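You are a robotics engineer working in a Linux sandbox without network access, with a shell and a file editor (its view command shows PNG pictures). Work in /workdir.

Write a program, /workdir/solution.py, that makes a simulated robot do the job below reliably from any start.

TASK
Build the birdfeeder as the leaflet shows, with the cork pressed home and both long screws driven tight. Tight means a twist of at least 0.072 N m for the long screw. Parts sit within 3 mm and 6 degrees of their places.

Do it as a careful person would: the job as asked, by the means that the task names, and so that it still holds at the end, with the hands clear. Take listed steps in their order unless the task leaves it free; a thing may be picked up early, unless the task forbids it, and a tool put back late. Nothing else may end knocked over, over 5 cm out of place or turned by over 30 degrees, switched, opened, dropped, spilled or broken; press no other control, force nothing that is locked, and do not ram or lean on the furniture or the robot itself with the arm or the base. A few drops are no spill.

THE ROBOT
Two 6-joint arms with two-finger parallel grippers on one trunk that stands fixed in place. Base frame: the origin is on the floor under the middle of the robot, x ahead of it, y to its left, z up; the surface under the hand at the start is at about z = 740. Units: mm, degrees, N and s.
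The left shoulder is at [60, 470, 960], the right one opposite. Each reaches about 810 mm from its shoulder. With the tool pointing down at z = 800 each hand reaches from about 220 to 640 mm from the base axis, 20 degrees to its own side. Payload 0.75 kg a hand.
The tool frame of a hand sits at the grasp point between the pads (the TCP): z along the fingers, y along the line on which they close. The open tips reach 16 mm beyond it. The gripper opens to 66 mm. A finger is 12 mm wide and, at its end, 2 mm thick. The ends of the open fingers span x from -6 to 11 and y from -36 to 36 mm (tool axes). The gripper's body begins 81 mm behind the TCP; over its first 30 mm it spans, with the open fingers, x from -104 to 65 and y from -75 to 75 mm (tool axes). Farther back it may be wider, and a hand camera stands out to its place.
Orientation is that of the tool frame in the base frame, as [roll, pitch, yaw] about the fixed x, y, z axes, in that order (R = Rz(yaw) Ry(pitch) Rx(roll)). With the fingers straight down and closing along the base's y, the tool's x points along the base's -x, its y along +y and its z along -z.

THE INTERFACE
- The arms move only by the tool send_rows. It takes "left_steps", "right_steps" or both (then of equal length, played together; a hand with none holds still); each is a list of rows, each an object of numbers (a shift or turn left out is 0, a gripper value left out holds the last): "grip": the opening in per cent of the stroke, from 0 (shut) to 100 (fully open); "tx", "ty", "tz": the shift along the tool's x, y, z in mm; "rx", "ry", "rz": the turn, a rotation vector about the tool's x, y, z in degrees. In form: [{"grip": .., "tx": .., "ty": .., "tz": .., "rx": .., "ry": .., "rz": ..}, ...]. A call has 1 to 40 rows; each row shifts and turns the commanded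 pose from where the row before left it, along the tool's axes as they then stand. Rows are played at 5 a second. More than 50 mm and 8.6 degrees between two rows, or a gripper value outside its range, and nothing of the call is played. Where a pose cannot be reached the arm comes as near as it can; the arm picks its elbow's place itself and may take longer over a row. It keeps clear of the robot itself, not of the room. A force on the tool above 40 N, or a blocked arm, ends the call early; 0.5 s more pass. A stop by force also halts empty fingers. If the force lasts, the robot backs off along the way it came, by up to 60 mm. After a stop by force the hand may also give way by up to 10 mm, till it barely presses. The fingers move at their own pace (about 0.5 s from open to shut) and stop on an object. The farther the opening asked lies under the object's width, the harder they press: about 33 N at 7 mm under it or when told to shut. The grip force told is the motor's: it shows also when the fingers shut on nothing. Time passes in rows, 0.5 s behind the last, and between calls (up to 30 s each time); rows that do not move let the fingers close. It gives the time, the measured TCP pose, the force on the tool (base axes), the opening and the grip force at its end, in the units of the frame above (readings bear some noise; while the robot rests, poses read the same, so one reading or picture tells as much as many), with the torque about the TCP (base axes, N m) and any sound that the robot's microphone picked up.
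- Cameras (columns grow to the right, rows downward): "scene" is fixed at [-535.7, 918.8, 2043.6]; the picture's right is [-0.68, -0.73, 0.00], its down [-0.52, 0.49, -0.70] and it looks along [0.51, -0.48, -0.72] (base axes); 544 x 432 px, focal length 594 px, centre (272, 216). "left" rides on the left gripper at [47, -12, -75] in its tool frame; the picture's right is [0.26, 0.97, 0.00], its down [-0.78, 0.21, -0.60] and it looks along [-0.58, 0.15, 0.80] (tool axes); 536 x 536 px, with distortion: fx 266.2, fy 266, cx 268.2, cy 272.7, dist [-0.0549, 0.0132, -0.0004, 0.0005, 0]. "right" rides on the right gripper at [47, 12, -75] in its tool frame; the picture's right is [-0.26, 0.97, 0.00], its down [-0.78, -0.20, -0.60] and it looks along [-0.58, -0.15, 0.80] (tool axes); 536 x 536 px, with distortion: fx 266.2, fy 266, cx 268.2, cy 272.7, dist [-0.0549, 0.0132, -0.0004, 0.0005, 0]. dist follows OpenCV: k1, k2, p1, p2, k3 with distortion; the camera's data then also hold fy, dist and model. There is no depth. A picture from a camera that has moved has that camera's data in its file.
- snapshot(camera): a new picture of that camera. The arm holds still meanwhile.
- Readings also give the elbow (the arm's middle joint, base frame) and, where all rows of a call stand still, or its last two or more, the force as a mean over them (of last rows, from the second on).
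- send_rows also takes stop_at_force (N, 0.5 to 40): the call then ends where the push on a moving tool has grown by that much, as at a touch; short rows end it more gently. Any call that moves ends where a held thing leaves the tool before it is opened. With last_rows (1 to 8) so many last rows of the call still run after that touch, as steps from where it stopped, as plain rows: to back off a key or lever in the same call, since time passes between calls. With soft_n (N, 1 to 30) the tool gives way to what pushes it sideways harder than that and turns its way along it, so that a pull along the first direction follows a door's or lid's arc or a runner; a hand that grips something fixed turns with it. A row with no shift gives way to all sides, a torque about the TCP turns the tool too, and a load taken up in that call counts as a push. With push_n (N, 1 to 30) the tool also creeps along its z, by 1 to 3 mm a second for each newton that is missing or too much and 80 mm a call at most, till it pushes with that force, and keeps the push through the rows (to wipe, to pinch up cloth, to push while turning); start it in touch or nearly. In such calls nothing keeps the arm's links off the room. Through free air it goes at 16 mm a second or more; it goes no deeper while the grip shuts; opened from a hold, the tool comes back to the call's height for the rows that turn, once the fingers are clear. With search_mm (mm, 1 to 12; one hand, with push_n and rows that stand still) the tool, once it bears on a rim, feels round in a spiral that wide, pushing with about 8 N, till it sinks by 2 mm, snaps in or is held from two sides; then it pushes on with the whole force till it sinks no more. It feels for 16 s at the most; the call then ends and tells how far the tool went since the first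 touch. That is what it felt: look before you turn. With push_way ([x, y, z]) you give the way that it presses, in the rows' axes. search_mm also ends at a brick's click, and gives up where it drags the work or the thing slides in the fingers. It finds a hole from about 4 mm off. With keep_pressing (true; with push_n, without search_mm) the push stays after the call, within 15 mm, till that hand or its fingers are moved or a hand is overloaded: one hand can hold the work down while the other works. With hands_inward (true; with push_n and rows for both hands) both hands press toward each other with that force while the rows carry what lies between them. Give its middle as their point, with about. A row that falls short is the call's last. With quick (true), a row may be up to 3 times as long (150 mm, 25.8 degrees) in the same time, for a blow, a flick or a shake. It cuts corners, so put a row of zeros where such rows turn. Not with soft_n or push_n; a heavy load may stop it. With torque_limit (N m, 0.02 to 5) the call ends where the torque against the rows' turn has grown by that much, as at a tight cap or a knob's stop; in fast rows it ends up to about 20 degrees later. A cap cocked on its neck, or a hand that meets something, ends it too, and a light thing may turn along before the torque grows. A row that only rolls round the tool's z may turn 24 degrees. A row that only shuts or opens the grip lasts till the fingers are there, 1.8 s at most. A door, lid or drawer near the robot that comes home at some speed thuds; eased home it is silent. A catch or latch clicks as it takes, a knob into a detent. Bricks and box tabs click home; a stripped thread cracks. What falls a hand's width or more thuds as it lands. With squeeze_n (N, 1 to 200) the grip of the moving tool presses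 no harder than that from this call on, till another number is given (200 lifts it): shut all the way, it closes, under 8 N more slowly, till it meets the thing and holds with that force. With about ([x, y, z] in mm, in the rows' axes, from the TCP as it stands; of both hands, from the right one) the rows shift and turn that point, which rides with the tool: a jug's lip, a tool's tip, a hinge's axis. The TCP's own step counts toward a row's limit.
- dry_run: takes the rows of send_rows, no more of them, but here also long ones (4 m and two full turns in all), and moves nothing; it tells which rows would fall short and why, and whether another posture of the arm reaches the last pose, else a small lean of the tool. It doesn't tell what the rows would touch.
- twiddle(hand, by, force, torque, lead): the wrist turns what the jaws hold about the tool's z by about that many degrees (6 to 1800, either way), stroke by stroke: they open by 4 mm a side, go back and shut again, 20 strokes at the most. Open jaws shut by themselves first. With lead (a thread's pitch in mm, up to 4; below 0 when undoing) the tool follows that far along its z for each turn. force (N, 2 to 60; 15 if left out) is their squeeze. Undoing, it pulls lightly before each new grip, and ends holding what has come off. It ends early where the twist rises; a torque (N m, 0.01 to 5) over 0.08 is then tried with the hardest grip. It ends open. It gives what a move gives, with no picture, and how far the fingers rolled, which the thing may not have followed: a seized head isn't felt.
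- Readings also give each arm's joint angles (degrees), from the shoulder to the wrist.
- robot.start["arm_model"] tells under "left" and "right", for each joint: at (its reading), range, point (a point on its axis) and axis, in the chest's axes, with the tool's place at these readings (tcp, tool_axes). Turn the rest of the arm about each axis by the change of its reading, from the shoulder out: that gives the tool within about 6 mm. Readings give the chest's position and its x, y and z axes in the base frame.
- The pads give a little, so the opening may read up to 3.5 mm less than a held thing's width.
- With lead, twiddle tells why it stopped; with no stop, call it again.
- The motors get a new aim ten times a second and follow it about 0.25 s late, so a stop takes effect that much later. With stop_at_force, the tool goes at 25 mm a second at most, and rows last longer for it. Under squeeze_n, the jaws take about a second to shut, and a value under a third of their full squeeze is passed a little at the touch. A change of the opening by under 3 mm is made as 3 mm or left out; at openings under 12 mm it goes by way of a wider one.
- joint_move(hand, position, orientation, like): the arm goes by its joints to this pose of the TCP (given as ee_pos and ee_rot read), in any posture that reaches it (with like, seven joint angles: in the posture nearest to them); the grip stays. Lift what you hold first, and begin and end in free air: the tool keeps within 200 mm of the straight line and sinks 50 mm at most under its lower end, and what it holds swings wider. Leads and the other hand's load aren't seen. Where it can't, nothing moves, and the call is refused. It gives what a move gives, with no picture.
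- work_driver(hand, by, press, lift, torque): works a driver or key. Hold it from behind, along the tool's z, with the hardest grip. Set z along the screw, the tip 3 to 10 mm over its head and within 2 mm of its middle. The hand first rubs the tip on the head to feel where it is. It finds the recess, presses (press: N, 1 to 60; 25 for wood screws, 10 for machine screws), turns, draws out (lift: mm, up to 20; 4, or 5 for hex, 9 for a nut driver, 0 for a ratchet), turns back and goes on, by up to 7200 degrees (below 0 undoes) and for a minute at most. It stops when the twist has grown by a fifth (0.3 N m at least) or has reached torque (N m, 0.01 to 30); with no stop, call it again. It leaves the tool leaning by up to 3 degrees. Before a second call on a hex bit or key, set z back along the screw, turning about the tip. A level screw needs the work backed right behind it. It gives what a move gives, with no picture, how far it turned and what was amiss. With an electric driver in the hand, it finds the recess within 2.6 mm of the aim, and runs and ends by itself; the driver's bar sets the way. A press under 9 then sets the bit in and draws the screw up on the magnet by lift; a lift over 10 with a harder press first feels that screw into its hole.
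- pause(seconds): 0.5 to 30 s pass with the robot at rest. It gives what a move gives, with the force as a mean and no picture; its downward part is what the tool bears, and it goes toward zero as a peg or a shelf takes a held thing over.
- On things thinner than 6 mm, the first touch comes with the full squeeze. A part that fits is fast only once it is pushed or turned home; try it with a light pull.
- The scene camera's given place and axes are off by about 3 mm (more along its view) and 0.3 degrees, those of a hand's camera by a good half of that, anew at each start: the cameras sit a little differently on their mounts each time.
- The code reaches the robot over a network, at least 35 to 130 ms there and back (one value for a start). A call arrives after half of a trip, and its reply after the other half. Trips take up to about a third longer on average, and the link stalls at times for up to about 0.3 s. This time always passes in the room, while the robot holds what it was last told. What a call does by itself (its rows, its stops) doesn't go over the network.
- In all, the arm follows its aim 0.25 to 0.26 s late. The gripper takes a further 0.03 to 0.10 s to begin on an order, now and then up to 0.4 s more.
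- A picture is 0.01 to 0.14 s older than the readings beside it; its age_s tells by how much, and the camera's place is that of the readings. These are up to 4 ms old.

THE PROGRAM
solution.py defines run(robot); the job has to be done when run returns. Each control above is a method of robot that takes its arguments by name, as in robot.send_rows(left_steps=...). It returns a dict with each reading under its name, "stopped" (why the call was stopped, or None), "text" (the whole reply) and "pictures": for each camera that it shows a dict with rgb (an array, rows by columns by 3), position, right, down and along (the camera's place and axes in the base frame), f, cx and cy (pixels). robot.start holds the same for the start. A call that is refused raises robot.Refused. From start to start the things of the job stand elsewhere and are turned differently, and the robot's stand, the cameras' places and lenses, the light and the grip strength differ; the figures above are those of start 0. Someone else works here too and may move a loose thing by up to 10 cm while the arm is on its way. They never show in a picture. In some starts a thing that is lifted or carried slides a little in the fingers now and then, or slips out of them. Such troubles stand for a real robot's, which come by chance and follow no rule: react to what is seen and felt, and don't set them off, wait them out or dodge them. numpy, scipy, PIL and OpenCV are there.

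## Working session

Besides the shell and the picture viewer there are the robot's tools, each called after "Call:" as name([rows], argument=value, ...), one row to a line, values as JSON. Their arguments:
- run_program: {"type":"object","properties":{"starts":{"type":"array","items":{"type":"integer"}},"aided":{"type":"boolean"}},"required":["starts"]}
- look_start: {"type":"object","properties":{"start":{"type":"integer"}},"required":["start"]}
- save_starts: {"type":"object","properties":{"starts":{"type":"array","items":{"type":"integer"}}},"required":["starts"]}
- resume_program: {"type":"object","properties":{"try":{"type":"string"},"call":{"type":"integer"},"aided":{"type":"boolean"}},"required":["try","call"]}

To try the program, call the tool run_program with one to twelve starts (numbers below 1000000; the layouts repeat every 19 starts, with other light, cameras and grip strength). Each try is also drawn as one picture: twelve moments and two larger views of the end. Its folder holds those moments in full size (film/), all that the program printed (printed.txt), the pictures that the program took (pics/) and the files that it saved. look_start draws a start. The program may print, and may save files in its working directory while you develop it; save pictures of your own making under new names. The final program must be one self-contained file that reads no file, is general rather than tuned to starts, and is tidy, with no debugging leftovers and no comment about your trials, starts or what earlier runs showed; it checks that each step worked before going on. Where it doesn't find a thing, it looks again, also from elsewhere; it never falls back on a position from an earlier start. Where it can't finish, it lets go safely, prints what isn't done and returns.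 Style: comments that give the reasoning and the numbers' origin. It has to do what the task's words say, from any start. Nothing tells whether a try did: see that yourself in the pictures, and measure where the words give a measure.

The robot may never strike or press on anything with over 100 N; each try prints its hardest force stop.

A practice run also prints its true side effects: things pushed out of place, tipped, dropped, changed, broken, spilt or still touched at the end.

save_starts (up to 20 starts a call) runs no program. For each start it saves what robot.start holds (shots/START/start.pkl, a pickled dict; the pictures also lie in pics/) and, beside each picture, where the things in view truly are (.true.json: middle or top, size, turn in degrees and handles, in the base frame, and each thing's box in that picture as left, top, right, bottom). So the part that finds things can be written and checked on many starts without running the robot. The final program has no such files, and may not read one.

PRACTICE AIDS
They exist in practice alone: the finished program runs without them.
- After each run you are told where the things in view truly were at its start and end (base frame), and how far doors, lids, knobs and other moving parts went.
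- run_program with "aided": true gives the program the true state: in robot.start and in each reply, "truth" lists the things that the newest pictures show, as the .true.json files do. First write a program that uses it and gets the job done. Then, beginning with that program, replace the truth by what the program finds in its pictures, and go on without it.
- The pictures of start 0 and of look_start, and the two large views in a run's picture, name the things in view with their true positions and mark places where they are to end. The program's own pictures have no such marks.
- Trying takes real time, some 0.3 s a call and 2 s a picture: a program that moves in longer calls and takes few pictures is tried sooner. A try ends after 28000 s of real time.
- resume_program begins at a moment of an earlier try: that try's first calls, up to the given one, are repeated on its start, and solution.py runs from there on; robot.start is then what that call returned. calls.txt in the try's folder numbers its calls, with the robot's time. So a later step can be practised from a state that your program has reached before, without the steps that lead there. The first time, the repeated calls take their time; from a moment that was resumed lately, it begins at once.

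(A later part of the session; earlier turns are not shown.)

Call:
run_program(starts=[57,59,64,65,66,69,71,72,73,74,75], aided=true)

```text
start 57: the program ran to its end; ended at 1251 s after 579 calls; force stops 0; side effects: none; picture: runs/028_start57/film.png
truly, at the start (base frame, mm): feeder base middle [447.0, 30.0, 754.0], turned -104.0 degrees; seed wedge middle [261.0, 10.0, 756.0], turned -78.0 degrees; feeder gable middle [453.0, 395.0, 790.0], turned -99.0 degrees; clear pane middle [410.0, 265.0, 782.0], turned -90.0 degrees; feeder perch middle [215.0, 283.0, 746.0], turned -91.0 degrees; feeder gable middle [261.0, 479.0, 790.0], turned -115.0 degrees; clear pane middle [470.0, 265.0, 782.0], turned -90.0 degrees; feeder perch middle [368.0, 313.0, 746.0], turned -92.0 degrees; green feeder roof middle [255.0, -278.0, 761.0], turned -84.0 degrees; feeder hanger middle [411.0, -225.0, 771.0], turned -105.0 degrees; filler cork middle [216.0, 136.0, 752.0], turned 28.0 degrees; long screw middle [480.0, -160.0, 812.0], turned -90.0 degrees; long screw middle [480.0, -210.0, 812.0], turned -90.0 degrees; electric cross screwdriver middle [479.0, -333.0, 899.0], turned -90.0 degrees; cross screwdriver middle [480.0, -416.0, 841.0], turned -90.0 degrees
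truly, at the end (base frame, mm): feeder base middle [332.0, 49.0, 754.0], turned -89.0 degrees; seed wedge middle [332.0, 49.0, 772.0], turned -89.0 degrees; feeder gable middle [331.0, 124.0, 806.0], turned -89.0 degrees; clear pane middle [410.0, 265.0, 782.0], turned -90.0 degrees; feeder perch middle [238.0, 48.0, 756.0], turned -89.0 degrees; feeder gable middle [334.0, -26.0, 806.0], turned 91.0 degrees; clear pane middle [450.0, 271.0, 769.0], turned -91.0 degrees; feeder perch middle [426.0, 50.0, 756.0], turned 91.0 degrees; green feeder roof middle [255.0, -278.0, 761.0], turned -84.0 degrees; feeder hanger middle [411.0, -225.0, 771.0], turned -105.0 degrees; filler cork middle [548.0, 278.0, 752.0], turned 59.0 degrees; long screw middle [480.0, -160.0, 812.0], turned -90.0 degrees; long screw middle [480.0, -210.0, 812.0], turned -90.0 degrees; cross screwdriver middle [480.0, -416.0, 841.0], turned -90.0 degrees; electric cross screwdriver middle [479.0, -333.0, 899.0], turned -90.0 degrees; way bar (green end pushed in: it drives in; red: o middle [474.0, -333.0, 848.0], slid to 5.0 (shut -5.0, open 5.0)
truly, parts that move: electric cross screwdriver shaft turns from 0 (shut) to 360 (open) degrees: 0 at the start, 0 to 0 on the way, 0 at the end; way bar (green end pushed in: it drives in; red: o slides from -5 (shut) to 5 (open) mm: 5 at the start, 5 to 5 on the way, 5 at the end
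the pane: the pane does not go in
the pane: the pane does not go in
putting the pane away: the pane does not go in
putting the pane away: the pane does not go in
the pane: the grasp missed the pane
the pane: the grasp missed the pane
the pane: the grasp missed the pane
Stopped: gave up on the pane. Not done: fitting the pane, fitting the roof, fitting the cork, pressing the cork, fitting the hanger, fitting the screw, driving the screws.
calls 579 sim 1250 real 1365 cpu 89 MB 386

start 59: the program ran to its end; ended at 1578 s after 646 calls; force stops 0; side effects: none; picture: runs/028_start59/film.png
truly, at the start (base frame, mm): feeder base middle [532.0, 33.0, 754.0], turned -82.0 degrees; seed wedge middle [254.0, -25.0, 756.0], turned -67.0 degrees; feeder gable middle [478.0, 474.0, 790.0], turned -70.0 degrees; clear pane middle [460.0, 265.0, 782.0], turned -90.0 degrees; feeder perch middle [246.0, 269.0, 746.0], turned -81.0 degrees; feeder gable middle [337.0, 467.0, 790.0], turned -120.0 degrees; clear pane middle [520.0, 265.0, 782.0], turned -90.0 degrees; feeder perch middle [349.0, 290.0, 756.0], turned -90.0 degrees; green feeder roof middle [308.0, -235.0, 761.0], turned -86.0 degrees; feeder hanger middle [467.0, -261.0, 771.0], turned -95.0 degrees; filler cork middle [592.0, -157.0, 752.0], turned -120.0 degrees; long screw middle [530.0, -160.0, 812.0], turned -90.0 degrees; long screw middle [530.0, -210.0, 812.0], turned -90.0 degrees; electric cross screwdriver middle [529.0, -332.0, 899.0], turned -90.0 degrees; way bar (green end pushed in: it drives in; red: o middle [524.0, -332.0, 848.0], slid to 5.0 (shut -5.0, open 5.0); cross screwdriver middle [530.0, -416.0, 841.0], turned -90.0 degrees
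truly, at the end (base frame, mm): feeder base middle [349.0, -156.0, 754.0], turned -89.0 degrees; seed wedge middle [349.0, -156.0, 772.0], turned -89.0 degrees; feeder gable middle [349.0, -81.0, 806.0], turned -90.0 degrees; feeder perch middle [255.0, -156.0, 756.0], turned -89.0 degrees; feeder gable middle [350.0, -231.0, 806.0], turned 91.0 degrees; clear pane middle [313.0, -156.0, 812.0], turned -90.0 degrees; feeder perch middle [443.0, -155.0, 756.0], turned -89.0 degrees; green feeder roof middle [349.0, -156.0, 853.0], turned -89.0 degrees; feeder hanger middle [350.0, -156.0, 905.0], turned 91.0 degrees; filler cork middle [349.0, -156.0, 874.0], turned -119.0 degrees; long screw middle [348.0, -81.0, 815.0], turned -154.0 degrees; long screw middle [350.0, -231.0, 815.0], turned -1.0 degrees; electric cross screwdriver middle [527.0, -333.0, 899.0], turned -90.0 degrees; cross screwdriver middle [530.0, -416.0, 841.0], turned -90.0 degrees; way bar (green end pushed in: it drives in; red: o middle [523.0, -333.0, 848.0], slid to 5.0 (shut -5.0, open 5.0); electric cross screwdriver shaft middle [530.0, -333.0, 795.0], turned to -4931.4 degrees (shut 0.0, open 360.0)
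truly, parts that move: way bar (green end pushed in: it drives in; red: o slides from -5 (shut) to 5 (open) mm: 5 at the start, 5 to 5 on the way, 5 at the end; electric cross screwdriver shaft turns from 0 (shut) to 360 (open) degrees: 0 at the start, -4931.4 to 0 on the way, -4931.4 at the end
the pane: the pane does not go in
the screw: the screw does not go in
The birdfeeder is built.
calls 646 sim 1578 real 1866 cpu 113 MB 384

start 64: the program ran to its end; ended at 1417 s after 584 calls; force stops 0; side effects: none; picture: runs/028_start64/film.png
truly, at the start (base frame, mm): feeder base middle [487.0, 21.0, 754.0], turned -146.0 degrees; seed wedge middle [263.0, 14.0, 756.0], turned -86.0 degrees; feeder gable middle [554.0, 413.0, 790.0], turned -104.0 degrees; clear pane middle [460.0, 265.0, 782.0], turned -90.0 degrees; feeder perch middle [258.0, 306.0, 746.0], turned -93.0 degrees; feeder gable middle [449.0, 487.0, 790.0], turned -106.0 degrees; clear pane middle [520.0, 265.0, 782.0], turned -90.0 degrees; feeder perch middle [414.0, 294.0, 746.0], turned -87.0 degrees; green feeder roof middle [340.0, -299.0, 761.0], turned -89.0 degrees; feeder hanger middle [463.0, -308.0, 771.0], turned -93.0 degrees; filler cork middle [631.0, -182.0, 752.0], turned -16.0 degrees; long screw middle [530.0, -160.0, 812.0], turned -90.0 degrees; long screw middle [530.0, -210.0, 812.0], turned -90.0 degrees; electric cross screwdriver middle [529.0, -333.0, 899.0], turned -90.0 degrees; electric cross screwdriver shaft middle [530.0, -333.0, 795.0], turned to 0.0 degrees (shut 0.0, open 360.0); cross screwdriver middle [530.0, -416.0, 841.0], turned -90.0 degrees
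truly, at the end (base frame, mm): feeder base middle [340.0, -157.0, 754.0], turned -90.0 degrees; seed wedge middle [340.0, -157.0, 772.0], turned -91.0 degrees; feeder gable middle [340.0, -82.0, 806.0], turned -91.0 degrees; feeder perch middle [246.0, -156.0, 756.0], turned -90.0 degrees; feeder gable middle [339.0, -232.0, 806.0], turned 89.0 degrees; clear pane middle [303.0, -156.0, 812.0], turned -90.0 degrees; feeder perch middle [434.0, -157.0, 756.0], turned -90.0 degrees; green feeder roof middle [339.0, -156.0, 853.0], turned -91.0 degrees; feeder hanger middle [340.0, -156.0, 905.0], turned 89.0 degrees; filler cork middle [339.0, -156.0, 874.0], turned 13.0 degrees; long screw middle [340.0, -82.0, 815.0], turned -149.0 degrees; long screw middle [339.0, -232.0, 815.0], turned -132.0 degrees; cross screwdriver middle [530.0, -416.0, 841.0], turned -90.0 degrees; electric cross screwdriver middle [533.0, -332.0, 899.0], turned -90.0 degrees; way bar (green end pushed in: it drives in; red: o middle [526.0, -332.0, 849.0], slid to 5.0 (shut -5.0, open 5.0); electric cross screwdriver shaft middle [530.0, -333.0, 795.0], turned to -4875.0 degrees (shut 0.0, open 360.0)
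truly, parts that move: electric cross screwdriver shaft turns from 0 (shut) to 360 (open) degrees: 0 at the start, -4875 to 0 on the way, -4875 at the end; way bar (green end pushed in: it drives in; red: o slides from -5 (shut) to 5 (open) mm: 5 at the start, 5 to 5 on the way, 5 at the end
the perch: the perch does not go in
The birdfeeder is built.
calls 584 sim 1417 real 1493 cpu 97 MB 384

start 65: the program ran to its end; ended at 1752 s after 801 calls; force stops 0; side effects: feeder screw is still touched; picture: runs/028_start65/film.png
truly, at the start (base frame, mm): feeder base middle [548.0, 91.0, 754.0], turned -87.0 degrees; seed wedge middle [275.0, 27.0, 756.0], turned -173.0 degrees; feeder gable middle [616.0, 467.0, 790.0], turned -72.0 degrees; clear pane middle [460.0, 315.0, 782.0], turned -90.0 degrees; feeder perch middle [271.0, 221.0, 746.0], turned -68.0 degrees; feeder gable middle [387.0, 509.0, 790.0], turned -127.0 degrees; clear pane middle [520.0, 315.0, 782.0], turned -90.0 degrees; feeder perch middle [383.0, 309.0, 746.0], turned -100.0 degrees; green feeder roof middle [345.0, -216.0, 761.0], turned -86.0 degrees; feeder hanger middle [528.0, -61.0, 771.0], turned 6.0 degrees; filler cork middle [384.0, -5.0, 752.0], turned -96.0 degrees; long screw middle [530.0, -110.0, 812.0], turned -90.0 degrees; long screw middle [530.0, -160.0, 812.0], turned -90.0 degrees; electric cross screwdriver middle [529.0, -283.0, 899.0], turned -90.0 degrees; electric cross screwdriver shaft middle [530.0, -283.0, 795.0], turned to 0.0 degrees (shut 0.0, open 360.0); cross screwdriver middle [530.0, -366.0, 841.0], turned -90.0 degrees
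truly, at the end (base frame, mm): feeder base middle [341.0, 74.0, 754.0], turned -89.0 degrees; feeder gable middle [343.0, -1.0, 806.0], turned 91.0 degrees; feeder perch middle [248.0, 71.0, 756.0], turned -89.0 degrees; green feeder roof middle [342.0, 74.0, 853.0], turned -88.0 degrees; feeder hanger middle [346.0, 69.0, 905.0], turned 94.0 degrees; filler cork middle [342.0, 74.0, 874.0], turned -96.0 degrees; long screw middle [355.0, -14.0, 974.0], turned 43.0 degrees; long screw middle [530.0, -160.0, 812.0], turned -90.0 degrees; electric cross screwdriver middle [529.0, -283.0, 899.0], turned -90.0 degrees; cross screwdriver middle [530.0, -366.0, 841.0], turned -90.0 degrees
truly, parts that move: electric cross screwdriver shaft turns from 0 (shut) to 360 (open) degrees: 0 at the start, 0 to 0 on the way, 0 at the end; way bar (green end pushed in: it drives in; red: o slides from -5 (shut) to 5 (open) mm: 5 at the start, 5 to 5 on the way, 5 at the end
the screw: the screw does not go in
the screw: the screw does not go in
putting the screw away: the screw does not go in
putting the screw away: the screw does not go in
putting the screw away: the screw does not go in
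putting the screw away: the screw does not go in
the screw: gave up on putting the screw away
the screw: the screw does not go in
stopped by cfg
calls 801 sim 1752 real 2025 cpu 123 MB 386

start 66: the program ran to its end; ended at 139 s after 45 calls; force stops 0; side effects: none; picture: runs/028_start66/film.png
truly, at the start (base frame, mm): feeder base middle [366.0, -57.0, 754.0], turned -94.0 degrees; seed wedge middle [198.0, 43.0, 756.0], turned -91.0 degrees; feeder gable middle [414.0, 361.0, 790.0], turned -69.0 degrees; clear pane middle [410.0, 215.0, 782.0], turned -90.0 degrees; feeder perch middle [188.0, 228.0, 746.0], turned -92.0 degrees; feeder gable middle [259.0, 395.0, 790.0], turned -65.0 degrees; clear pane middle [470.0, 215.0, 782.0], turned -90.0 degrees; feeder perch middle [324.0, 230.0, 746.0], turned -92.0 degrees; green feeder roof middle [251.0, -312.0, 761.0], turned -89.0 degrees; feeder hanger middle [408.0, -365.0, 771.0], turned -74.0 degrees; filler cork middle [418.0, -236.0, 752.0], turned -179.0 degrees; long screw middle [480.0, -210.0, 812.0], turned -90.0 degrees; long screw middle [480.0, -260.0, 812.0], turned -90.0 degrees; electric cross screwdriver middle [479.0, -383.0, 899.0], turned -90.0 degrees; way bar (green end pushed in: it drives in; red: o middle [474.0, -383.0, 848.0], slid to 5.0 (shut -5.0, open 5.0); cross screwdriver middle [480.0, -466.0, 841.0], turned -90.0 degrees
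truly, at the end (base frame, mm): feeder base middle [344.0, -1.0, 754.0], turned -91.0 degrees; seed wedge middle [198.0, 43.0, 756.0], turned -91.0 degrees; feeder gable middle [414.0, 361.0, 790.0], turned -69.0 degrees; clear pane middle [410.0, 215.0, 782.0], turned -90.0 degrees; feeder perch middle [188.0, 228.0, 746.0], turned -92.0 degrees; feeder gable middle [259.0, 395.0, 790.0], turned -65.0 degrees; clear pane middle [470.0, 215.0, 782.0], turned -90.0 degrees; feeder perch middle [324.0, 230.0, 746.0], turned -92.0 degrees; green feeder roof middle [251.0, -312.0, 761.0], turned -89.0 degrees; feeder hanger middle [408.0, -365.0, 771.0], turned -74.0 degrees; filler cork middle [418.0, -236.0, 752.0], turned -179.0 degrees; long screw middle [480.0, -210.0, 812.0], turned -90.0 degrees; long screw middle [480.0, -260.0, 812.0], turned -90.0 degrees; electric cross screwdriver middle [479.0, -383.0, 899.0], turned -90.0 degrees; cross screwdriver middle [480.0, -466.0, 841.0], turned -90.0 degrees; way bar (green end pushed in: it drives in; red: o middle [474.0, -383.0, 848.0], slid to 5.0 (shut -5.0, open 5.0)
truly, parts that move: way bar (green end pushed in: it drives in; red: o slides from -5 (shut) to 5 (open) mm: 5 at the start, 5 to 5 on the way, 5 at the end; electric cross screwdriver shaft turns from 0 (shut) to 360 (open) degrees: 0 at the start, 0 to 0 on the way, 0 at the end
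the wedge: it is out of reach
the wedge: it is out of reach
the wedge: it is out of reach
the wedge: it is out of reach
the wedge: it is out of reach
the wedge: it is out of reach
the wedge: it is out of reach
the wedge: it is out of reach
stopped by cfg
calls 45 sim 139 real 279 cpu 104 MB 388

start 69: the program ran to its end; ended at 309 s after 99 calls; force stops 0; side effects: none; picture: runs/028_start69/film.png
truly, at the start (base frame, mm): feeder base middle [390.0, -54.0, 754.0], turned 6.0 degrees; seed wedge middle [208.0, 50.0, 756.0], turned -88.0 degrees; feeder gable middle [468.0, 411.0, 790.0], turned -69.0 degrees; clear pane middle [410.0, 215.0, 782.0], turned -90.0 degrees; feeder perch middle [336.0, 221.0, 746.0], turned -93.0 degrees; feeder gable middle [340.0, 433.0, 790.0], turned -107.0 degrees; clear pane middle [470.0, 215.0, 782.0], turned -90.0 degrees; feeder perch middle [299.0, 240.0, 756.0], turned -90.0 degrees; green feeder roof middle [276.0, -347.0, 761.0], turned -109.0 degrees; feeder hanger middle [641.0, -254.0, 771.0], turned 92.0 degrees; filler cork middle [231.0, -81.0, 752.0], turned -57.0 degrees; long screw middle [480.0, -210.0, 812.0], turned -90.0 degrees; long screw middle [480.0, -260.0, 812.0], turned -90.0 degrees; electric cross screwdriver middle [479.0, -383.0, 899.0], turned -90.0 degrees; cross screwdriver middle [480.0, -466.0, 841.0], turned -90.0 degrees
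truly, at the end (base frame, mm): feeder base middle [344.0, -12.0, 754.0], turned 89.0 degrees; seed wedge middle [196.0, 45.0, 756.0], turned -86.0 degrees; feeder gable middle [468.0, 411.0, 790.0], turned -69.0 degrees; clear pane middle [410.0, 215.0, 782.0], turned -90.0 degrees; feeder perch middle [336.0, 221.0, 746.0], turned -93.0 degrees; feeder gable middle [340.0, 433.0, 790.0], turned -107.0 degrees; clear pane middle [470.0, 215.0, 782.0], turned -90.0 degrees; feeder perch middle [299.0, 240.0, 756.0], turned -90.0 degrees; green feeder roof middle [276.0, -347.0, 761.0], turned -109.0 degrees; feeder hanger middle [641.0, -254.0, 771.0], turned 92.0 degrees; filler cork middle [372.0, -439.0, 752.0], turned -57.0 degrees; electric cross screwdriver middle [479.0, -383.0, 899.0], turned -90.0 degrees; cross screwdriver middle [480.0, -466.0, 841.0], turned -90.0 degrees; way bar (green end pushed in: it drives in; red: o middle [474.0, -383.0, 848.0], slid to 5.0 (shut -5.0, open 5.0); electric cross screwdriver shaft middle [480.0, -383.0, 795.0], turned to 0.0 degrees (shut 0.0, open 360.0); leaflet middle [663.0, 132.0, 873.0], turned -86.0 degrees
truly, parts that move: electric cross screwdriver shaft turns from 0 (shut) to 360 (open) degrees: 0 at the start, 0 to 0 on the way, 0 at the end; way bar (green end pushed in: it drives in; red: o slides from -5 (shut) to 5 (open) mm: 5 at the start, 5 to 5 on the way, 5 at the end
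the base: the left arm was stopped: stopped in row 1 (left hand): the held thing left the tool; the commanded pose is now the measured one
the wedge: the grasp missed the wedge
the wedge: it is out of reach
the wedge: it is out of reach
the wedge: it is out of reach
the wedge: it is out of reach
the wedge: it is out of reach
the wedge: it is out of reach
stopped by cfg
calls 99 sim 309 real 430 cpu 99 MB 383

start 71: the program ran to its end; ended at 466 s after 184 calls; force stops 0; side effects: none; picture: runs/028_start71/film.png
truly, at the start (base frame, mm): feeder base middle [429.0, -16.0, 754.0], turned -81.0 degrees; seed wedge middle [247.0, -9.0, 756.0], turned -103.0 degrees; feeder gable middle [533.0, 421.0, 790.0], turned -55.0 degrees; clear pane middle [460.0, 215.0, 782.0], turned -90.0 degrees; feeder perch middle [250.0, 210.0, 746.0], turned -73.0 degrees; feeder gable middle [264.0, 389.0, 790.0], turned -87.0 degrees; clear pane middle [520.0, 215.0, 782.0], turned -90.0 degrees; feeder perch middle [379.0, 244.0, 746.0], turned -91.0 degrees; green feeder roof middle [303.0, -339.0, 761.0], turned -97.0 degrees; feeder hanger middle [446.0, -258.0, 771.0], turned -83.0 degrees; filler cork middle [592.0, 11.0, 752.0], turned -2.0 degrees; long screw middle [530.0, -210.0, 812.0], turned -90.0 degrees; long screw middle [530.0, -260.0, 812.0], turned -90.0 degrees; electric cross screwdriver middle [529.0, -383.0, 899.0], turned -90.0 degrees; way bar (green end pushed in: it drives in; red: o middle [524.0, -383.0, 848.0], slid to 5.0 (shut -5.0, open 5.0); leaflet middle [724.0, 42.0, 873.0], turned -90.0 degrees
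truly, at the end (base frame, mm): feeder base middle [342.0, 10.0, 754.0], turned -90.0 degrees; seed wedge middle [341.0, 11.0, 772.0], turned -90.0 degrees; feeder gable middle [533.0, 421.0, 790.0], turned -55.0 degrees; clear pane middle [460.0, 215.0, 782.0], turned -90.0 degrees; feeder gable middle [264.0, 389.0, 790.0], turned -87.0 degrees; clear pane middle [520.0, 215.0, 782.0], turned -90.0 degrees; feeder perch middle [435.0, 10.0, 756.0], turned -90.0 degrees; green feeder roof middle [303.0, -339.0, 761.0], turned -97.0 degrees; feeder hanger middle [446.0, -258.0, 771.0], turned -83.0 degrees; filler cork middle [592.0, 11.0, 752.0], turned -2.0 degrees; long screw middle [530.0, -210.0, 812.0], turned -90.0 degrees; way bar (green end pushed in: it drives in; red: o middle [524.0, -383.0, 848.0], slid to 5.0 (shut -5.0, open 5.0); electric cross screwdriver middle [529.0, -383.0, 899.0], turned -90.0 degrees; leaflet middle [724.0, 42.0, 873.0], turned -90.0 degrees; cross screwdriver middle [530.0, -466.0, 841.0], turned -90.0 degrees
truly, parts that move: way bar (green end pushed in: it drives in; red: o slides from -5 (shut) to 5 (open) mm: 5 at the start, 5 to 5 on the way, 5 at the end; electric cross screwdriver shaft turns from 0 (shut) to 360 (open) degrees: 0 at the start, 0 to 0 on the way, 0 at the end
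the perch: the perch does not go in
the perch: the left arm was stopped: stopped in row 18 (left hand): the held thing left the tool; the commanded pose is now the measured one
the perch: it is out of reach
the perch: it is out of reach
the perch: it is out of reach
the perch: it is out of reach
the perch: it is out of reach
the perch: it is out of reach
stopped by cfg
calls 184 sim 466 real 612 cpu 131 MB 385

start 72: the program ran to its end; ended at 1450 s after 609 calls; force stops 0; side effects: feeder tools power is still touched; picture: runs/028_start72/film.png
truly, at the start (base frame, mm): feeder base middle [537.0, 51.0, 754.0], turned -4.0 degrees; seed wedge middle [289.0, 132.0, 756.0], turned -87.0 degrees; feeder gable middle [651.0, 432.0, 790.0], turned -80.0 degrees; clear pane middle [510.0, 315.0, 782.0], turned -90.0 degrees; feeder perch middle [275.0, 340.0, 746.0], turned -89.0 degrees; feeder gable middle [509.0, 474.0, 790.0], turned -100.0 degrees; clear pane middle [570.0, 315.0, 782.0], turned -90.0 degrees; feeder perch middle [445.0, 295.0, 746.0], turned -94.0 degrees; green feeder roof middle [365.0, -224.0, 761.0], turned -92.0 degrees; feeder hanger middle [512.0, -234.0, 771.0], turned 85.0 degrees; filler cork middle [363.0, -7.0, 752.0], turned -125.0 degrees; long screw middle [580.0, -110.0, 812.0], turned -90.0 degrees; long screw middle [580.0, -160.0, 812.0], turned -90.0 degrees; electric cross screwdriver middle [579.0, -283.0, 899.0], turned -90.0 degrees; way bar (green end pushed in: it drives in; red: o middle [574.0, -283.0, 848.0], slid to 5.0 (shut -5.0, open 5.0); electric cross screwdriver shaft middle [580.0, -283.0, 795.0], turned to 0.0 degrees (shut 0.0, open 360.0)
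truly, at the end (base frame, mm): feeder base middle [338.0, -146.0, 754.0], turned -90.0 degrees; feeder gable middle [338.0, -70.0, 806.0], turned -90.0 degrees; feeder perch middle [243.0, -146.0, 756.0], turned -89.0 degrees; feeder gable middle [339.0, -220.0, 806.0], turned 90.0 degrees; feeder perch middle [432.0, -144.0, 756.0], turned -90.0 degrees; green feeder roof middle [339.0, -145.0, 853.0], turned -90.0 degrees; feeder hanger middle [339.0, -145.0, 905.0], turned -90.0 degrees; filler cork middle [339.0, -145.0, 874.0], turned -125.0 degrees; long screw middle [337.0, -71.0, 815.0], turned -123.0 degrees; electric cross screwdriver middle [577.0, -281.0, 982.0], turned -90.0 degrees; way bar (green end pushed in: it drives in; red: o middle [576.0, -282.0, 931.0], slid to 5.0 (shut -5.0, open 5.0); electric cross screwdriver shaft middle [584.0, -282.0, 878.0], turned to -4643.4 degrees (shut 0.0, open 360.0); cross screwdriver middle [580.0, -366.0, 841.0], turned -90.0 degrees
truly, parts that move: way bar (green end pushed in: it drives in; red: o slides from -5 (shut) to 5 (open) mm: 5 at the start, 5 to 5 on the way, 5 at the end; electric cross screwdriver shaft turns from 0 (shut) to 360 (open) degrees: 0 at the start, -4643.4 to 0 on the way, -4643.4 at the end
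the screw: the screw does not go in
putting the driver away: the right arm cannot reach
putting the driver away: the right arm cannot reach
putting the driver away: the right arm cannot reach
putting the driver away: the right arm cannot reach
Stopped: gave up on putting the driver away. Not done: driving the screws.
putting the driver away: the right arm cannot reach
putting the driver away: the right arm cannot reach
putting the driver away: the right arm cannot reach
stopped by cfg
calls 609 sim 1450 real 1777 cpu 112 MB 402

start 73: the program ran to its end; ended at 1225 s after 504 calls; force stops 0; side effects: none; picture: runs/028_start73/film.png
truly, at the start (base frame, mm): feeder base middle [508.0, 32.0, 754.0], turned -96.0 degrees; seed wedge middle [324.0, -26.0, 756.0], turned -58.0 degrees; feeder gable middle [566.0, 476.0, 790.0], turned -120.0 degrees; clear pane middle [510.0, 265.0, 782.0], turned -90.0 degrees; feeder perch middle [295.0, 290.0, 746.0], turned -96.0 degrees; feeder gable middle [382.0, 471.0, 790.0], turned -89.0 degrees; clear pane middle [570.0, 265.0, 782.0], turned -90.0 degrees; feeder perch middle [431.0, 274.0, 746.0], turned -95.0 degrees; green feeder roof middle [346.0, -261.0, 761.0], turned -94.0 degrees; feeder hanger middle [649.0, -199.0, 771.0], turned -115.0 degrees; filler cork middle [493.0, -221.0, 752.0], turned -66.0 degrees; long screw middle [580.0, -160.0, 812.0], turned -90.0 degrees; long screw middle [580.0, -210.0, 812.0], turned -90.0 degrees; electric cross screwdriver middle [579.0, -333.0, 899.0], turned -90.0 degrees; leaflet middle [759.0, 198.0, 873.0], turned -94.0 degrees; cross screwdriver middle [580.0, -416.0, 841.0], turned -90.0 degrees
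truly, at the end (base frame, mm): feeder base middle [345.0, -164.0, 754.0], turned -91.0 degrees; seed wedge middle [345.0, -164.0, 772.0], turned -91.0 degrees; feeder gable middle [347.0, -88.0, 806.0], turned -91.0 degrees; feeder perch middle [251.0, -161.0, 756.0], turned -91.0 degrees; feeder gable middle [343.0, -238.0, 806.0], turned 89.0 degrees; clear pane middle [308.0, -162.0, 812.0], turned -91.0 degrees; feeder perch middle [439.0, -165.0, 756.0], turned -91.0 degrees; green feeder roof middle [345.0, -163.0, 853.0], turned -91.0 degrees; feeder hanger middle [345.0, -164.0, 905.0], turned -92.0 degrees; filler cork middle [345.0, -163.0, 874.0], turned -37.0 degrees; long screw middle [347.0, -89.0, 815.0], turned -160.0 degrees; long screw middle [343.0, -239.0, 815.0], turned 127.0 degrees; electric cross screwdriver middle [577.0, -336.0, 899.0], turned -91.0 degrees; cross screwdriver middle [580.0, -416.0, 841.0], turned -90.0 degrees; way bar (green end pushed in: it drives in; red: o middle [573.0, -334.0, 848.0], slid to 5.0 (shut -5.0, open 5.0); electric cross screwdriver shaft middle [580.0, -333.0, 795.0], turned to -4789.5 degrees (shut 0.0, open 360.0)
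truly, parts that move: way bar (green end pushed in: it drives in; red: o slides from -5 (shut) to 5 (open) mm: 5 at the start, 5 to 5 on the way, 5 at the end; electric cross screwdriver shaft turns from 0 (shut) to 360 (open) degrees: 0 at the start, -4789.5 to 0 on the way, -4789.5 at the end
The birdfeeder is built.
calls 504 sim 1225 real 1427 cpu 94 MB 387

start 74: the program ran to its end; ended at 1083 s after 491 calls; force stops 0; side effects: none; picture: runs/028_start74/film.png
truly, at the start (base frame, mm): feeder base middle [531.0, 47.0, 754.0], turned 86.0 degrees; seed wedge middle [307.0, 53.0, 756.0], turned -64.0 degrees; feeder gable middle [589.0, 406.0, 790.0], turned -65.0 degrees; clear pane middle [460.0, 265.0, 782.0], turned -90.0 degrees; feeder perch middle [220.0, 287.0, 746.0], turned -93.0 degrees; feeder gable middle [382.0, 448.0, 790.0], turned -115.0 degrees; clear pane middle [520.0, 265.0, 782.0], turned -90.0 degrees; feeder perch middle [393.0, 301.0, 746.0], turned -80.0 degrees; green feeder roof middle [301.0, -242.0, 761.0], turned -92.0 degrees; feeder hanger middle [447.0, -173.0, 771.0], turned -116.0 degrees; filler cork middle [375.0, -49.0, 752.0], turned -91.0 degrees; long screw middle [530.0, -160.0, 812.0], turned -90.0 degrees; long screw middle [530.0, -210.0, 812.0], turned -90.0 degrees; electric cross screwdriver middle [529.0, -333.0, 899.0], turned -90.0 degrees; cross screwdriver middle [530.0, -416.0, 841.0], turned -90.0 degrees
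truly, at the end (base frame, mm): feeder base middle [349.0, 37.0, 754.0], turned 91.0 degrees; seed wedge middle [349.0, 38.0, 772.0], turned -89.0 degrees; feeder gable middle [349.0, 112.0, 806.0], turned -89.0 degrees; clear pane middle [460.0, 265.0, 782.0], turned -90.0 degrees; feeder perch middle [255.0, 36.0, 756.0], turned -89.0 degrees; feeder gable middle [518.0, 65.0, 790.0], turned -2.0 degrees; clear pane middle [520.0, 265.0, 782.0], turned -90.0 degrees; feeder perch middle [443.0, 38.0, 756.0], turned -89.0 degrees; green feeder roof middle [301.0, -242.0, 761.0], turned -92.0 degrees; feeder hanger middle [447.0, -173.0, 771.0], turned -116.0 degrees; filler cork middle [442.0, -320.0, 752.0], turned -91.0 degrees; cross screwdriver middle [530.0, -416.0, 841.0], turned -90.0 degrees; electric cross screwdriver middle [529.0, -333.0, 899.0], turned -90.0 degrees
truly, parts that move: electric cross screwdriver shaft turns from 0 (shut) to 360 (open) degrees: 0 at the start, 0 to 0 on the way, 0 at the end; way bar (green end pushed in: it drives in; red: o slides from -5 (shut) to 5 (open) mm: 5 at the start, 5 to 5 on the way, 5 at the end
the gable: the left arm was stopped: stopped in row 10 (left hand): the held thing left the tool; the commanded pose is now the measured one
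the gable: the gable does not go in
the gable: the gable does not go in
the gable: the gable does not go in
the gable: the gable does not go in
the gable: the gable does not go in
the gable: the gable does not go in
Stopped: gave up on the gable. Not done: fitting the gable, fitting the pane, fitting the roof, fitting the cork, pressing the cork, fitting the hanger, fitting the screw, driving the screws.
calls 491 sim 1083 real 1189 cpu 89 MB 386

start 75: the program ran to its end; ended at 1228 s after 493 calls; force stops 0; side effects: none; picture: runs/028_start75/film.png
truly, at the start (base frame, mm): feeder base middle [429.0, 10.0, 754.0], turned -114.0 degrees; seed wedge middle [245.0, 53.0, 756.0], turned -87.0 degrees; feeder gable middle [395.0, 445.0, 790.0], turned -56.0 degrees; clear pane middle [410.0, 265.0, 782.0], turned -90.0 degrees; feeder perch middle [205.0, 301.0, 746.0], turned -86.0 degrees; feeder gable middle [281.0, 486.0, 790.0], turned -95.0 degrees; clear pane middle [470.0, 265.0, 782.0], turned -90.0 degrees; feeder perch middle [333.0, 305.0, 746.0], turned -91.0 degrees; green feeder roof middle [266.0, -302.0, 761.0], turned -102.0 degrees; feeder hanger middle [416.0, -241.0, 771.0], turned -95.0 degrees; filler cork middle [245.0, -129.0, 752.0], turned -18.0 degrees; long screw middle [480.0, -160.0, 812.0], turned -90.0 degrees; long screw middle [480.0, -210.0, 812.0], turned -90.0 degrees; electric cross screwdriver middle [479.0, -333.0, 899.0], turned -90.0 degrees; way bar (green end pushed in: it drives in; red: o middle [474.0, -333.0, 848.0], slid to 5.0 (shut -5.0, open 5.0); cross screwdriver middle [480.0, -416.0, 841.0], turned -90.0 degrees
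truly, at the end (base frame, mm): feeder base middle [334.0, -155.0, 754.0], turned -93.0 degrees; feeder gable middle [339.0, -80.0, 806.0], turned -93.0 degrees; feeder perch middle [240.0, -149.0, 756.0], turned -93.0 degrees; feeder gable middle [330.0, -230.0, 806.0], turned 87.0 degrees; feeder perch middle [429.0, -160.0, 756.0], turned -93.0 degrees; green feeder roof middle [335.0, -155.0, 853.0], turned 87.0 degrees; feeder hanger middle [335.0, -155.0, 905.0], turned -93.0 degrees; filler cork middle [335.0, -155.0, 874.0], turned -52.0 degrees; long screw middle [330.0, -230.0, 815.0], turned -100.0 degrees; long screw middle [339.0, -80.0, 815.0], turned -116.0 degrees; cross screwdriver middle [480.0, -416.0, 841.0], turned -90.0 degrees; electric cross screwdriver middle [478.0, -333.0, 899.0], turned -77.0 degrees; way bar (green end pushed in: it drives in; red: o middle [474.0, -334.0, 848.0], slid to 5.0 (shut -5.0, open 5.0); electric cross screwdriver shaft middle [480.0, -332.0, 795.0], turned to -5321.4 degrees (shut 0.0, open 360.0)
truly, parts that move: way bar (green end pushed in: it drives in; red: o slides from -5 (shut) to 5 (open) mm: 5 at the start, 5 to 5 on the way, 5 at the end; electric cross screwdriver shaft turns from 0 (shut) to 360 (open) degrees: 0 at the start, -5321.4 to 0 on the way, -5321.4 at the end
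The birdfeeder is built.
calls 493 sim 1228 real 1447 cpu 89 MB 386
```

```bash
cd /workdir && cat dev/tr.py; grep -n "=====\|TROUBLE\|heard" runs/028_start57/notes.txt | cut -c1-120 | tail -22
```

```text
"python dev/tr.py RUN first last names [all]: notes merged with the truth (centre in the base's true frame or, with @, the room's)"
import sys, glob, pickle, numpy as np, re
sys.path.insert(0,'/workdir/dev')
import wrap as W
run=glob.glob('/workdir/runs/'+sys.argv[1]+'*')[0]; a,b=int(sys.argv[2]),int(sys.argv[3]); names=sys.argv[4].split(',')
L=W.load(run); N=open(run+'/notes.txt').read().split('\n')
first=int(N[0].split()[0]) if L[0][2]['t']>0 else 0
notes={}
for l in N:
    m=re.match(r'\s*(\d+)\s+(\d+) (.*)',l)
    if m and (len(sys.argv)>5 or not re.match(r'  see(?!.*MOVED)|  settle|watch',m[3])): notes.setdefault(int(m[1]),[]).append(re.sub(r' +',' ',m[3]))
base=None; prev=None
for n in range(max(first,0),min(b+1,len(L)+first)):
    name,k,r=L[n-first]; tr=r.get('truth',[])
    for t in tr:
        if t['name']=='feeder base': base=t
    if n<a: continue
    out=[]
    for nm in names:
        for t in tr:
            if nm.strip('@') in t['name'] and 'yaw' in t and 'driver' not in t['name'].replace(nm.strip('@'),'') :
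                c=np.array(t['centre']); yaw=t['yaw']
                if '@' not in nm:
                    y=np.radians((base['yaw']+180)%180-180 if base['yaw']>0 else base['yaw']); d=c-base['centre']
                    if np.hypot(*d[:2])>200: continue
                    c=[d[0]*np.cos(y)+d[1]*np.sin(y),-d[0]*np.sin(y)+d[1]*np.cos(y),c[2]-740]; yaw=(yaw-base['yaw']+90)%180-90
                out.append('%s(%.0f %.0f %.0f y%.0f t%s)'%(nm[:3],*c,yaw,t.get('tilt')))
    s=' '.join(out); show=s!=prev; prev=s
    if n in notes or show: print(n,name[:4],'; '.join(notes.get(n,[]))[:170],('|| '+s) if show else '')
138:168  392 ===== the gable
165:196  446 ===== the gable
202:241  553 ===== the pane
256:284  652 ===== the pane
325:334  768 TROUBLE the pane the pane does not go in
326:335  771 ===== the pane
386:374  852 TROUBLE the pane the pane does not go in
387:375  854 ===== the pane
388:375  854 ===== putting the pane away
458:436  968 TROUBLE putting the pane away the pane does not go in
459:437  970 ===== putting the pane away
526:495 1073 TROUBLE putting the pane away the pane does not go in
527:496 1075 ===== putting the pane away
544:514 1109 ===== the pane
548:516 1111 ===== the pane
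559:527 1140 TROUBLE the pane the grasp missed the pane
560:527 1140 ===== the pane
572:542 1166 TROUBLE the pane the grasp missed the pane
573:542 1166 ===== the pane
580:555 1196 ===== the pane
593:567 1219 TROUBLE the pane the grasp missed the pane
594:567 1219 ===== the pane
```

```bash
cd /workdir && python dev/tr.py 028_start57 241 312 pane,gable
```

```text
241 snap seated? gable [0.67 0.21 0.18] [ 0.05 0.29 0.03 -0.07 0.08 -0.59]; ===== the pane; plan pane left cost 0.14 grasp [0. 0. 0.] goal [297. 44.7 778.4] 91.01 0 || gab(-75 0 66 y0 t0) gab(75 -0 66 y-1 t0)
247 snap  see l pane MOVED 284 > 373 [ 0.22 0.56 -0.82 0.69 -0.02 0.1 ] 
254 send grip pane 2.00 [-1.33 0.48 0.53 -0.57 -0.47 -0.03] 
257 send  || pan(-3 -40 171 y0 t4) gab(-75 0 66 y0 t0) gab(75 -0 66 y-1 t0)
259 snap  see lr pane MOVED 268 > 557 [-0.96 2.99 1.47 3.07 0.25 0.02];  off [ 3.8 6.2 99.3 3.8 -0.5 -0. ] sd [0.33 0.18 0.24 0.12 0.24 0.15] || pan(-3 -40 172 y0 t4) gab(-75 0 66 y0 t0) gab(75 -0 66 y-1 t0)
260 send  || pan(3 -39 160 y0 t5) gab(-75 0 66 y0 t0) gab(75 -0 66 y-1 t0)
262 snap  off [-6.2 3. 88. 0.5 5.1 0.1] sd [0.24 0.14 0.19 0.09 0.17 0.11] 
263 send  || pan(3 -40 160 y0 t5) gab(-75 0 66 y0 t0) gab(75 -0 66 y-1 t0)
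264 send  || pan(4 -40 160 y0 t5) gab(-75 0 66 y0 t0) gab(75 -0 66 y-1 t0)
265 send  || pan(-6 -37 130 y-1 t1) gab(-78 0 66 y0 t4) gab(74 -1 66 y0 t1)
267 snap  see lr gable MOVED 0 > 240 [ 0.17 0.03 0.17 -0.44 0.73 0.19];  see lr gable MOVED 0 > 214 [-0.02 -0.14 0.16 0.1 -4.28 -0. ];  off [ 6.6 1.3 57.7 0.7 -0.9 -0.4] sd [0.22  || pan(-6 -37 130 y-1 t1) gab(-78 0 66 y0 t4) gab(75 -1 66 y0 t1)
268 send  || pan(-9 -39 155 y-1 t2) gab(-75 0 66 y0 t0) gab(75 -0 66 y0 t0)
269 send  || pan(-10 -42 160 y-1 t7) gab(-75 0 66 y0 t0) gab(75 -0 66 y0 t0)
270 snap  || pan(-10 -42 160 y-1 t6) gab(-75 0 66 y0 t0) gab(75 -0 66 y0 t0)
271 snap  see lr gable MOVED 0 > 396 [-0.14 0.22 -0.22 -0.02 4.23 0.11];  off [14.1 5.4 87.5 0.7 -6.4 -0.4] sd [0.21 0.13 0.19 0.08 0.13 0.08] || pan(-10 -41 160 y-1 t6) gab(-75 0 66 y0 t0) gab(75 -0 66 y0 t0)
272 send  || pan(-8 -40 158 y-1 t6) gab(-75 0 66 y0 t0) gab(75 -0 66 y0 t0)
273 send  || pan(-4 -37 132 y0 t1) gab(-76 0 66 y-1 t2) gab(75 -0 66 y0 t0)
275 snap  see lr gable MOVED 0 > 218 [-0.12 -0.03 0.18 0.03 -2.25 -0.1 ];  off [ 4.1 1.1 59.3 0.5 -0.6 -0.2] sd [0.19 0.11 0.18 0.07 0.12 0.08];  splay 1.62 || pan(-4 -37 132 y0 t1) gab(-77 0 66 y-1 t2) gab(75 -0 66 y0 t0)
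276 send  go 39.53 [ 3.6 1.48 2.9 0.55 -0.65 -0.06] || pan(-5 -37 115 y0 t1) gab(-78 0 66 y0 t4) gab(76 -0 66 y0 t1)
277 send  go 19.77 [ 4.37 1.91 3.49 0.64 -0.55 -0.23] || pan(-5 -37 96 y-1 t1) gab(-80 0 67 y0 t6) gab(75 -0 66 y0 t0)
278 send  go 0.00 [ 3.26 2.1 4.47 0.52 -0.36 -0.3 ] || pan(-4 -38 77 y-1 t1) gab(-82 -1 67 y0 t10) gab(77 -0 66 y0 t2)
279 send  || pan(-5 -38 77 y-1 t1) gab(-83 -1 67 y0 t10) gab(76 -0 66 y0 t1)
280 send  || pan(-3 -38 72 y-1 t3) gab(-83 -1 67 y0 t10) gab(78 -0 66 y0 t4)
284 snap  see lr base MOVED 1157 > 1609 [ 1.65 1.42 0.07 0.03 -0.02 0.1 ];  see lr gable MOVED 0 > 265 [-0.28 -0.5 0.27 0.17 -4.23 0.12];  see lr gable MOVED 0 > 357 [-0.09 0.13 0 
291 send grip pane 2.00 [-1.32 0.71 -1.51 -0.65 -0.32 0.1 ] || pan(-3 -39 72 y-1 t3) gab(-83 -1 67 y0 t10) gab(78 -0 66 y0 t4)
292 send  || pan(-2 -39 106 y-2 t3) gab(-81 -2 67 y0 t8) gab(77 -0 66 y0 t2)
294 send  || pan(1 -37 169 y0 t1) gab(-82 -2 67 y0 t9) gab(75 -0 66 y0 t0)
295 send  || pan(0 -37 169 y0 t1) gab(-82 -2 67 y0 t9) gab(75 -0 66 y0 t0)
296 send  || pan(-1 -37 169 y0 t1) gab(-82 -2 67 y0 t9) gab(75 -0 66 y0 t0)
298 snap  see lr base MOVED 1345 > 1548 [ 1.69 1.4 0.14 -0.03 0.05 0.19];  see lr gable MOVED 0 > 430 [-0.04 0.03 -0.34 0.22 3.71 0.15];  see lr gable MOVED 283 > 391 [ 0.76 -0.06 
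299 send  || pan(3 -42 160 y0 t5) gab(-82 -2 67 y0 t9) gab(75 -0 66 y0 t0)
301 snap  off [-5.8 4.7 87.9 0.4 5. -0.4] sd [0.23 0.18 0.15 0.11 0.14 0.15] 
302 send  || pan(2 -42 159 y0 t5) gab(-82 -2 67 y0 t9) gab(75 -0 66 y0 t0)
303 send  || pan(1 -42 159 y0 t5) gab(-82 -2 67 y0 t9) gab(75 -0 66 y0 t0)
304 send  || pan(-6 -37 123 y0 t2) gab(-82 -2 67 y0 t9) gab(75 -0 66 y0 t0)
306 snap  see lr pane MOVED 144 > 539 [-1.96 -0.24 -6.46 -0.41 2.83 -0.02];  off [ 4.4 0.2 51.2 0.2 1.9 -0.3] sd [0.24 0.18 0.15 0.13 0.17 0.2 ];  splay 8.71 || pan(-5 -37 123 y0 t2) gab(-82 -2 67 y0 t9) gab(75 -0 66 y0 t0)
307 send  || pan(-8 -38 154 y-1 t2) gab(-82 -2 67 y0 t9) gab(75 -0 66 y0 t0)
308 send  || pan(-11 -41 160 y0 t6) gab(-82 -2 67 y0 t9) gab(75 -0 66 y0 t0)
310 snap  see lr pane MOVED 215 > 467 [ 0.26 0.06 -3.53 0.07 0.12 -0.26];  off [14.6 4.5 88.3 0.7 -6.1 -0.3] sd [0.34 0.2 0.17 0.13 0.2 0.19] || pan(-11 -42 160 y0 t6) gab(-82 -2 67 y0 t9) gab(75 -0 66 y0 t0)
311 send  || pan(-9 -40 160 y0 t6) gab(-82 -2 67 y0 t9) gab(75 -0 66 y0 t0)
312 send  || pan(-9 -41 160 y0 t6) gab(-82 -2 67 y0 t9) gab(75 -0 66 y0 t0)
```

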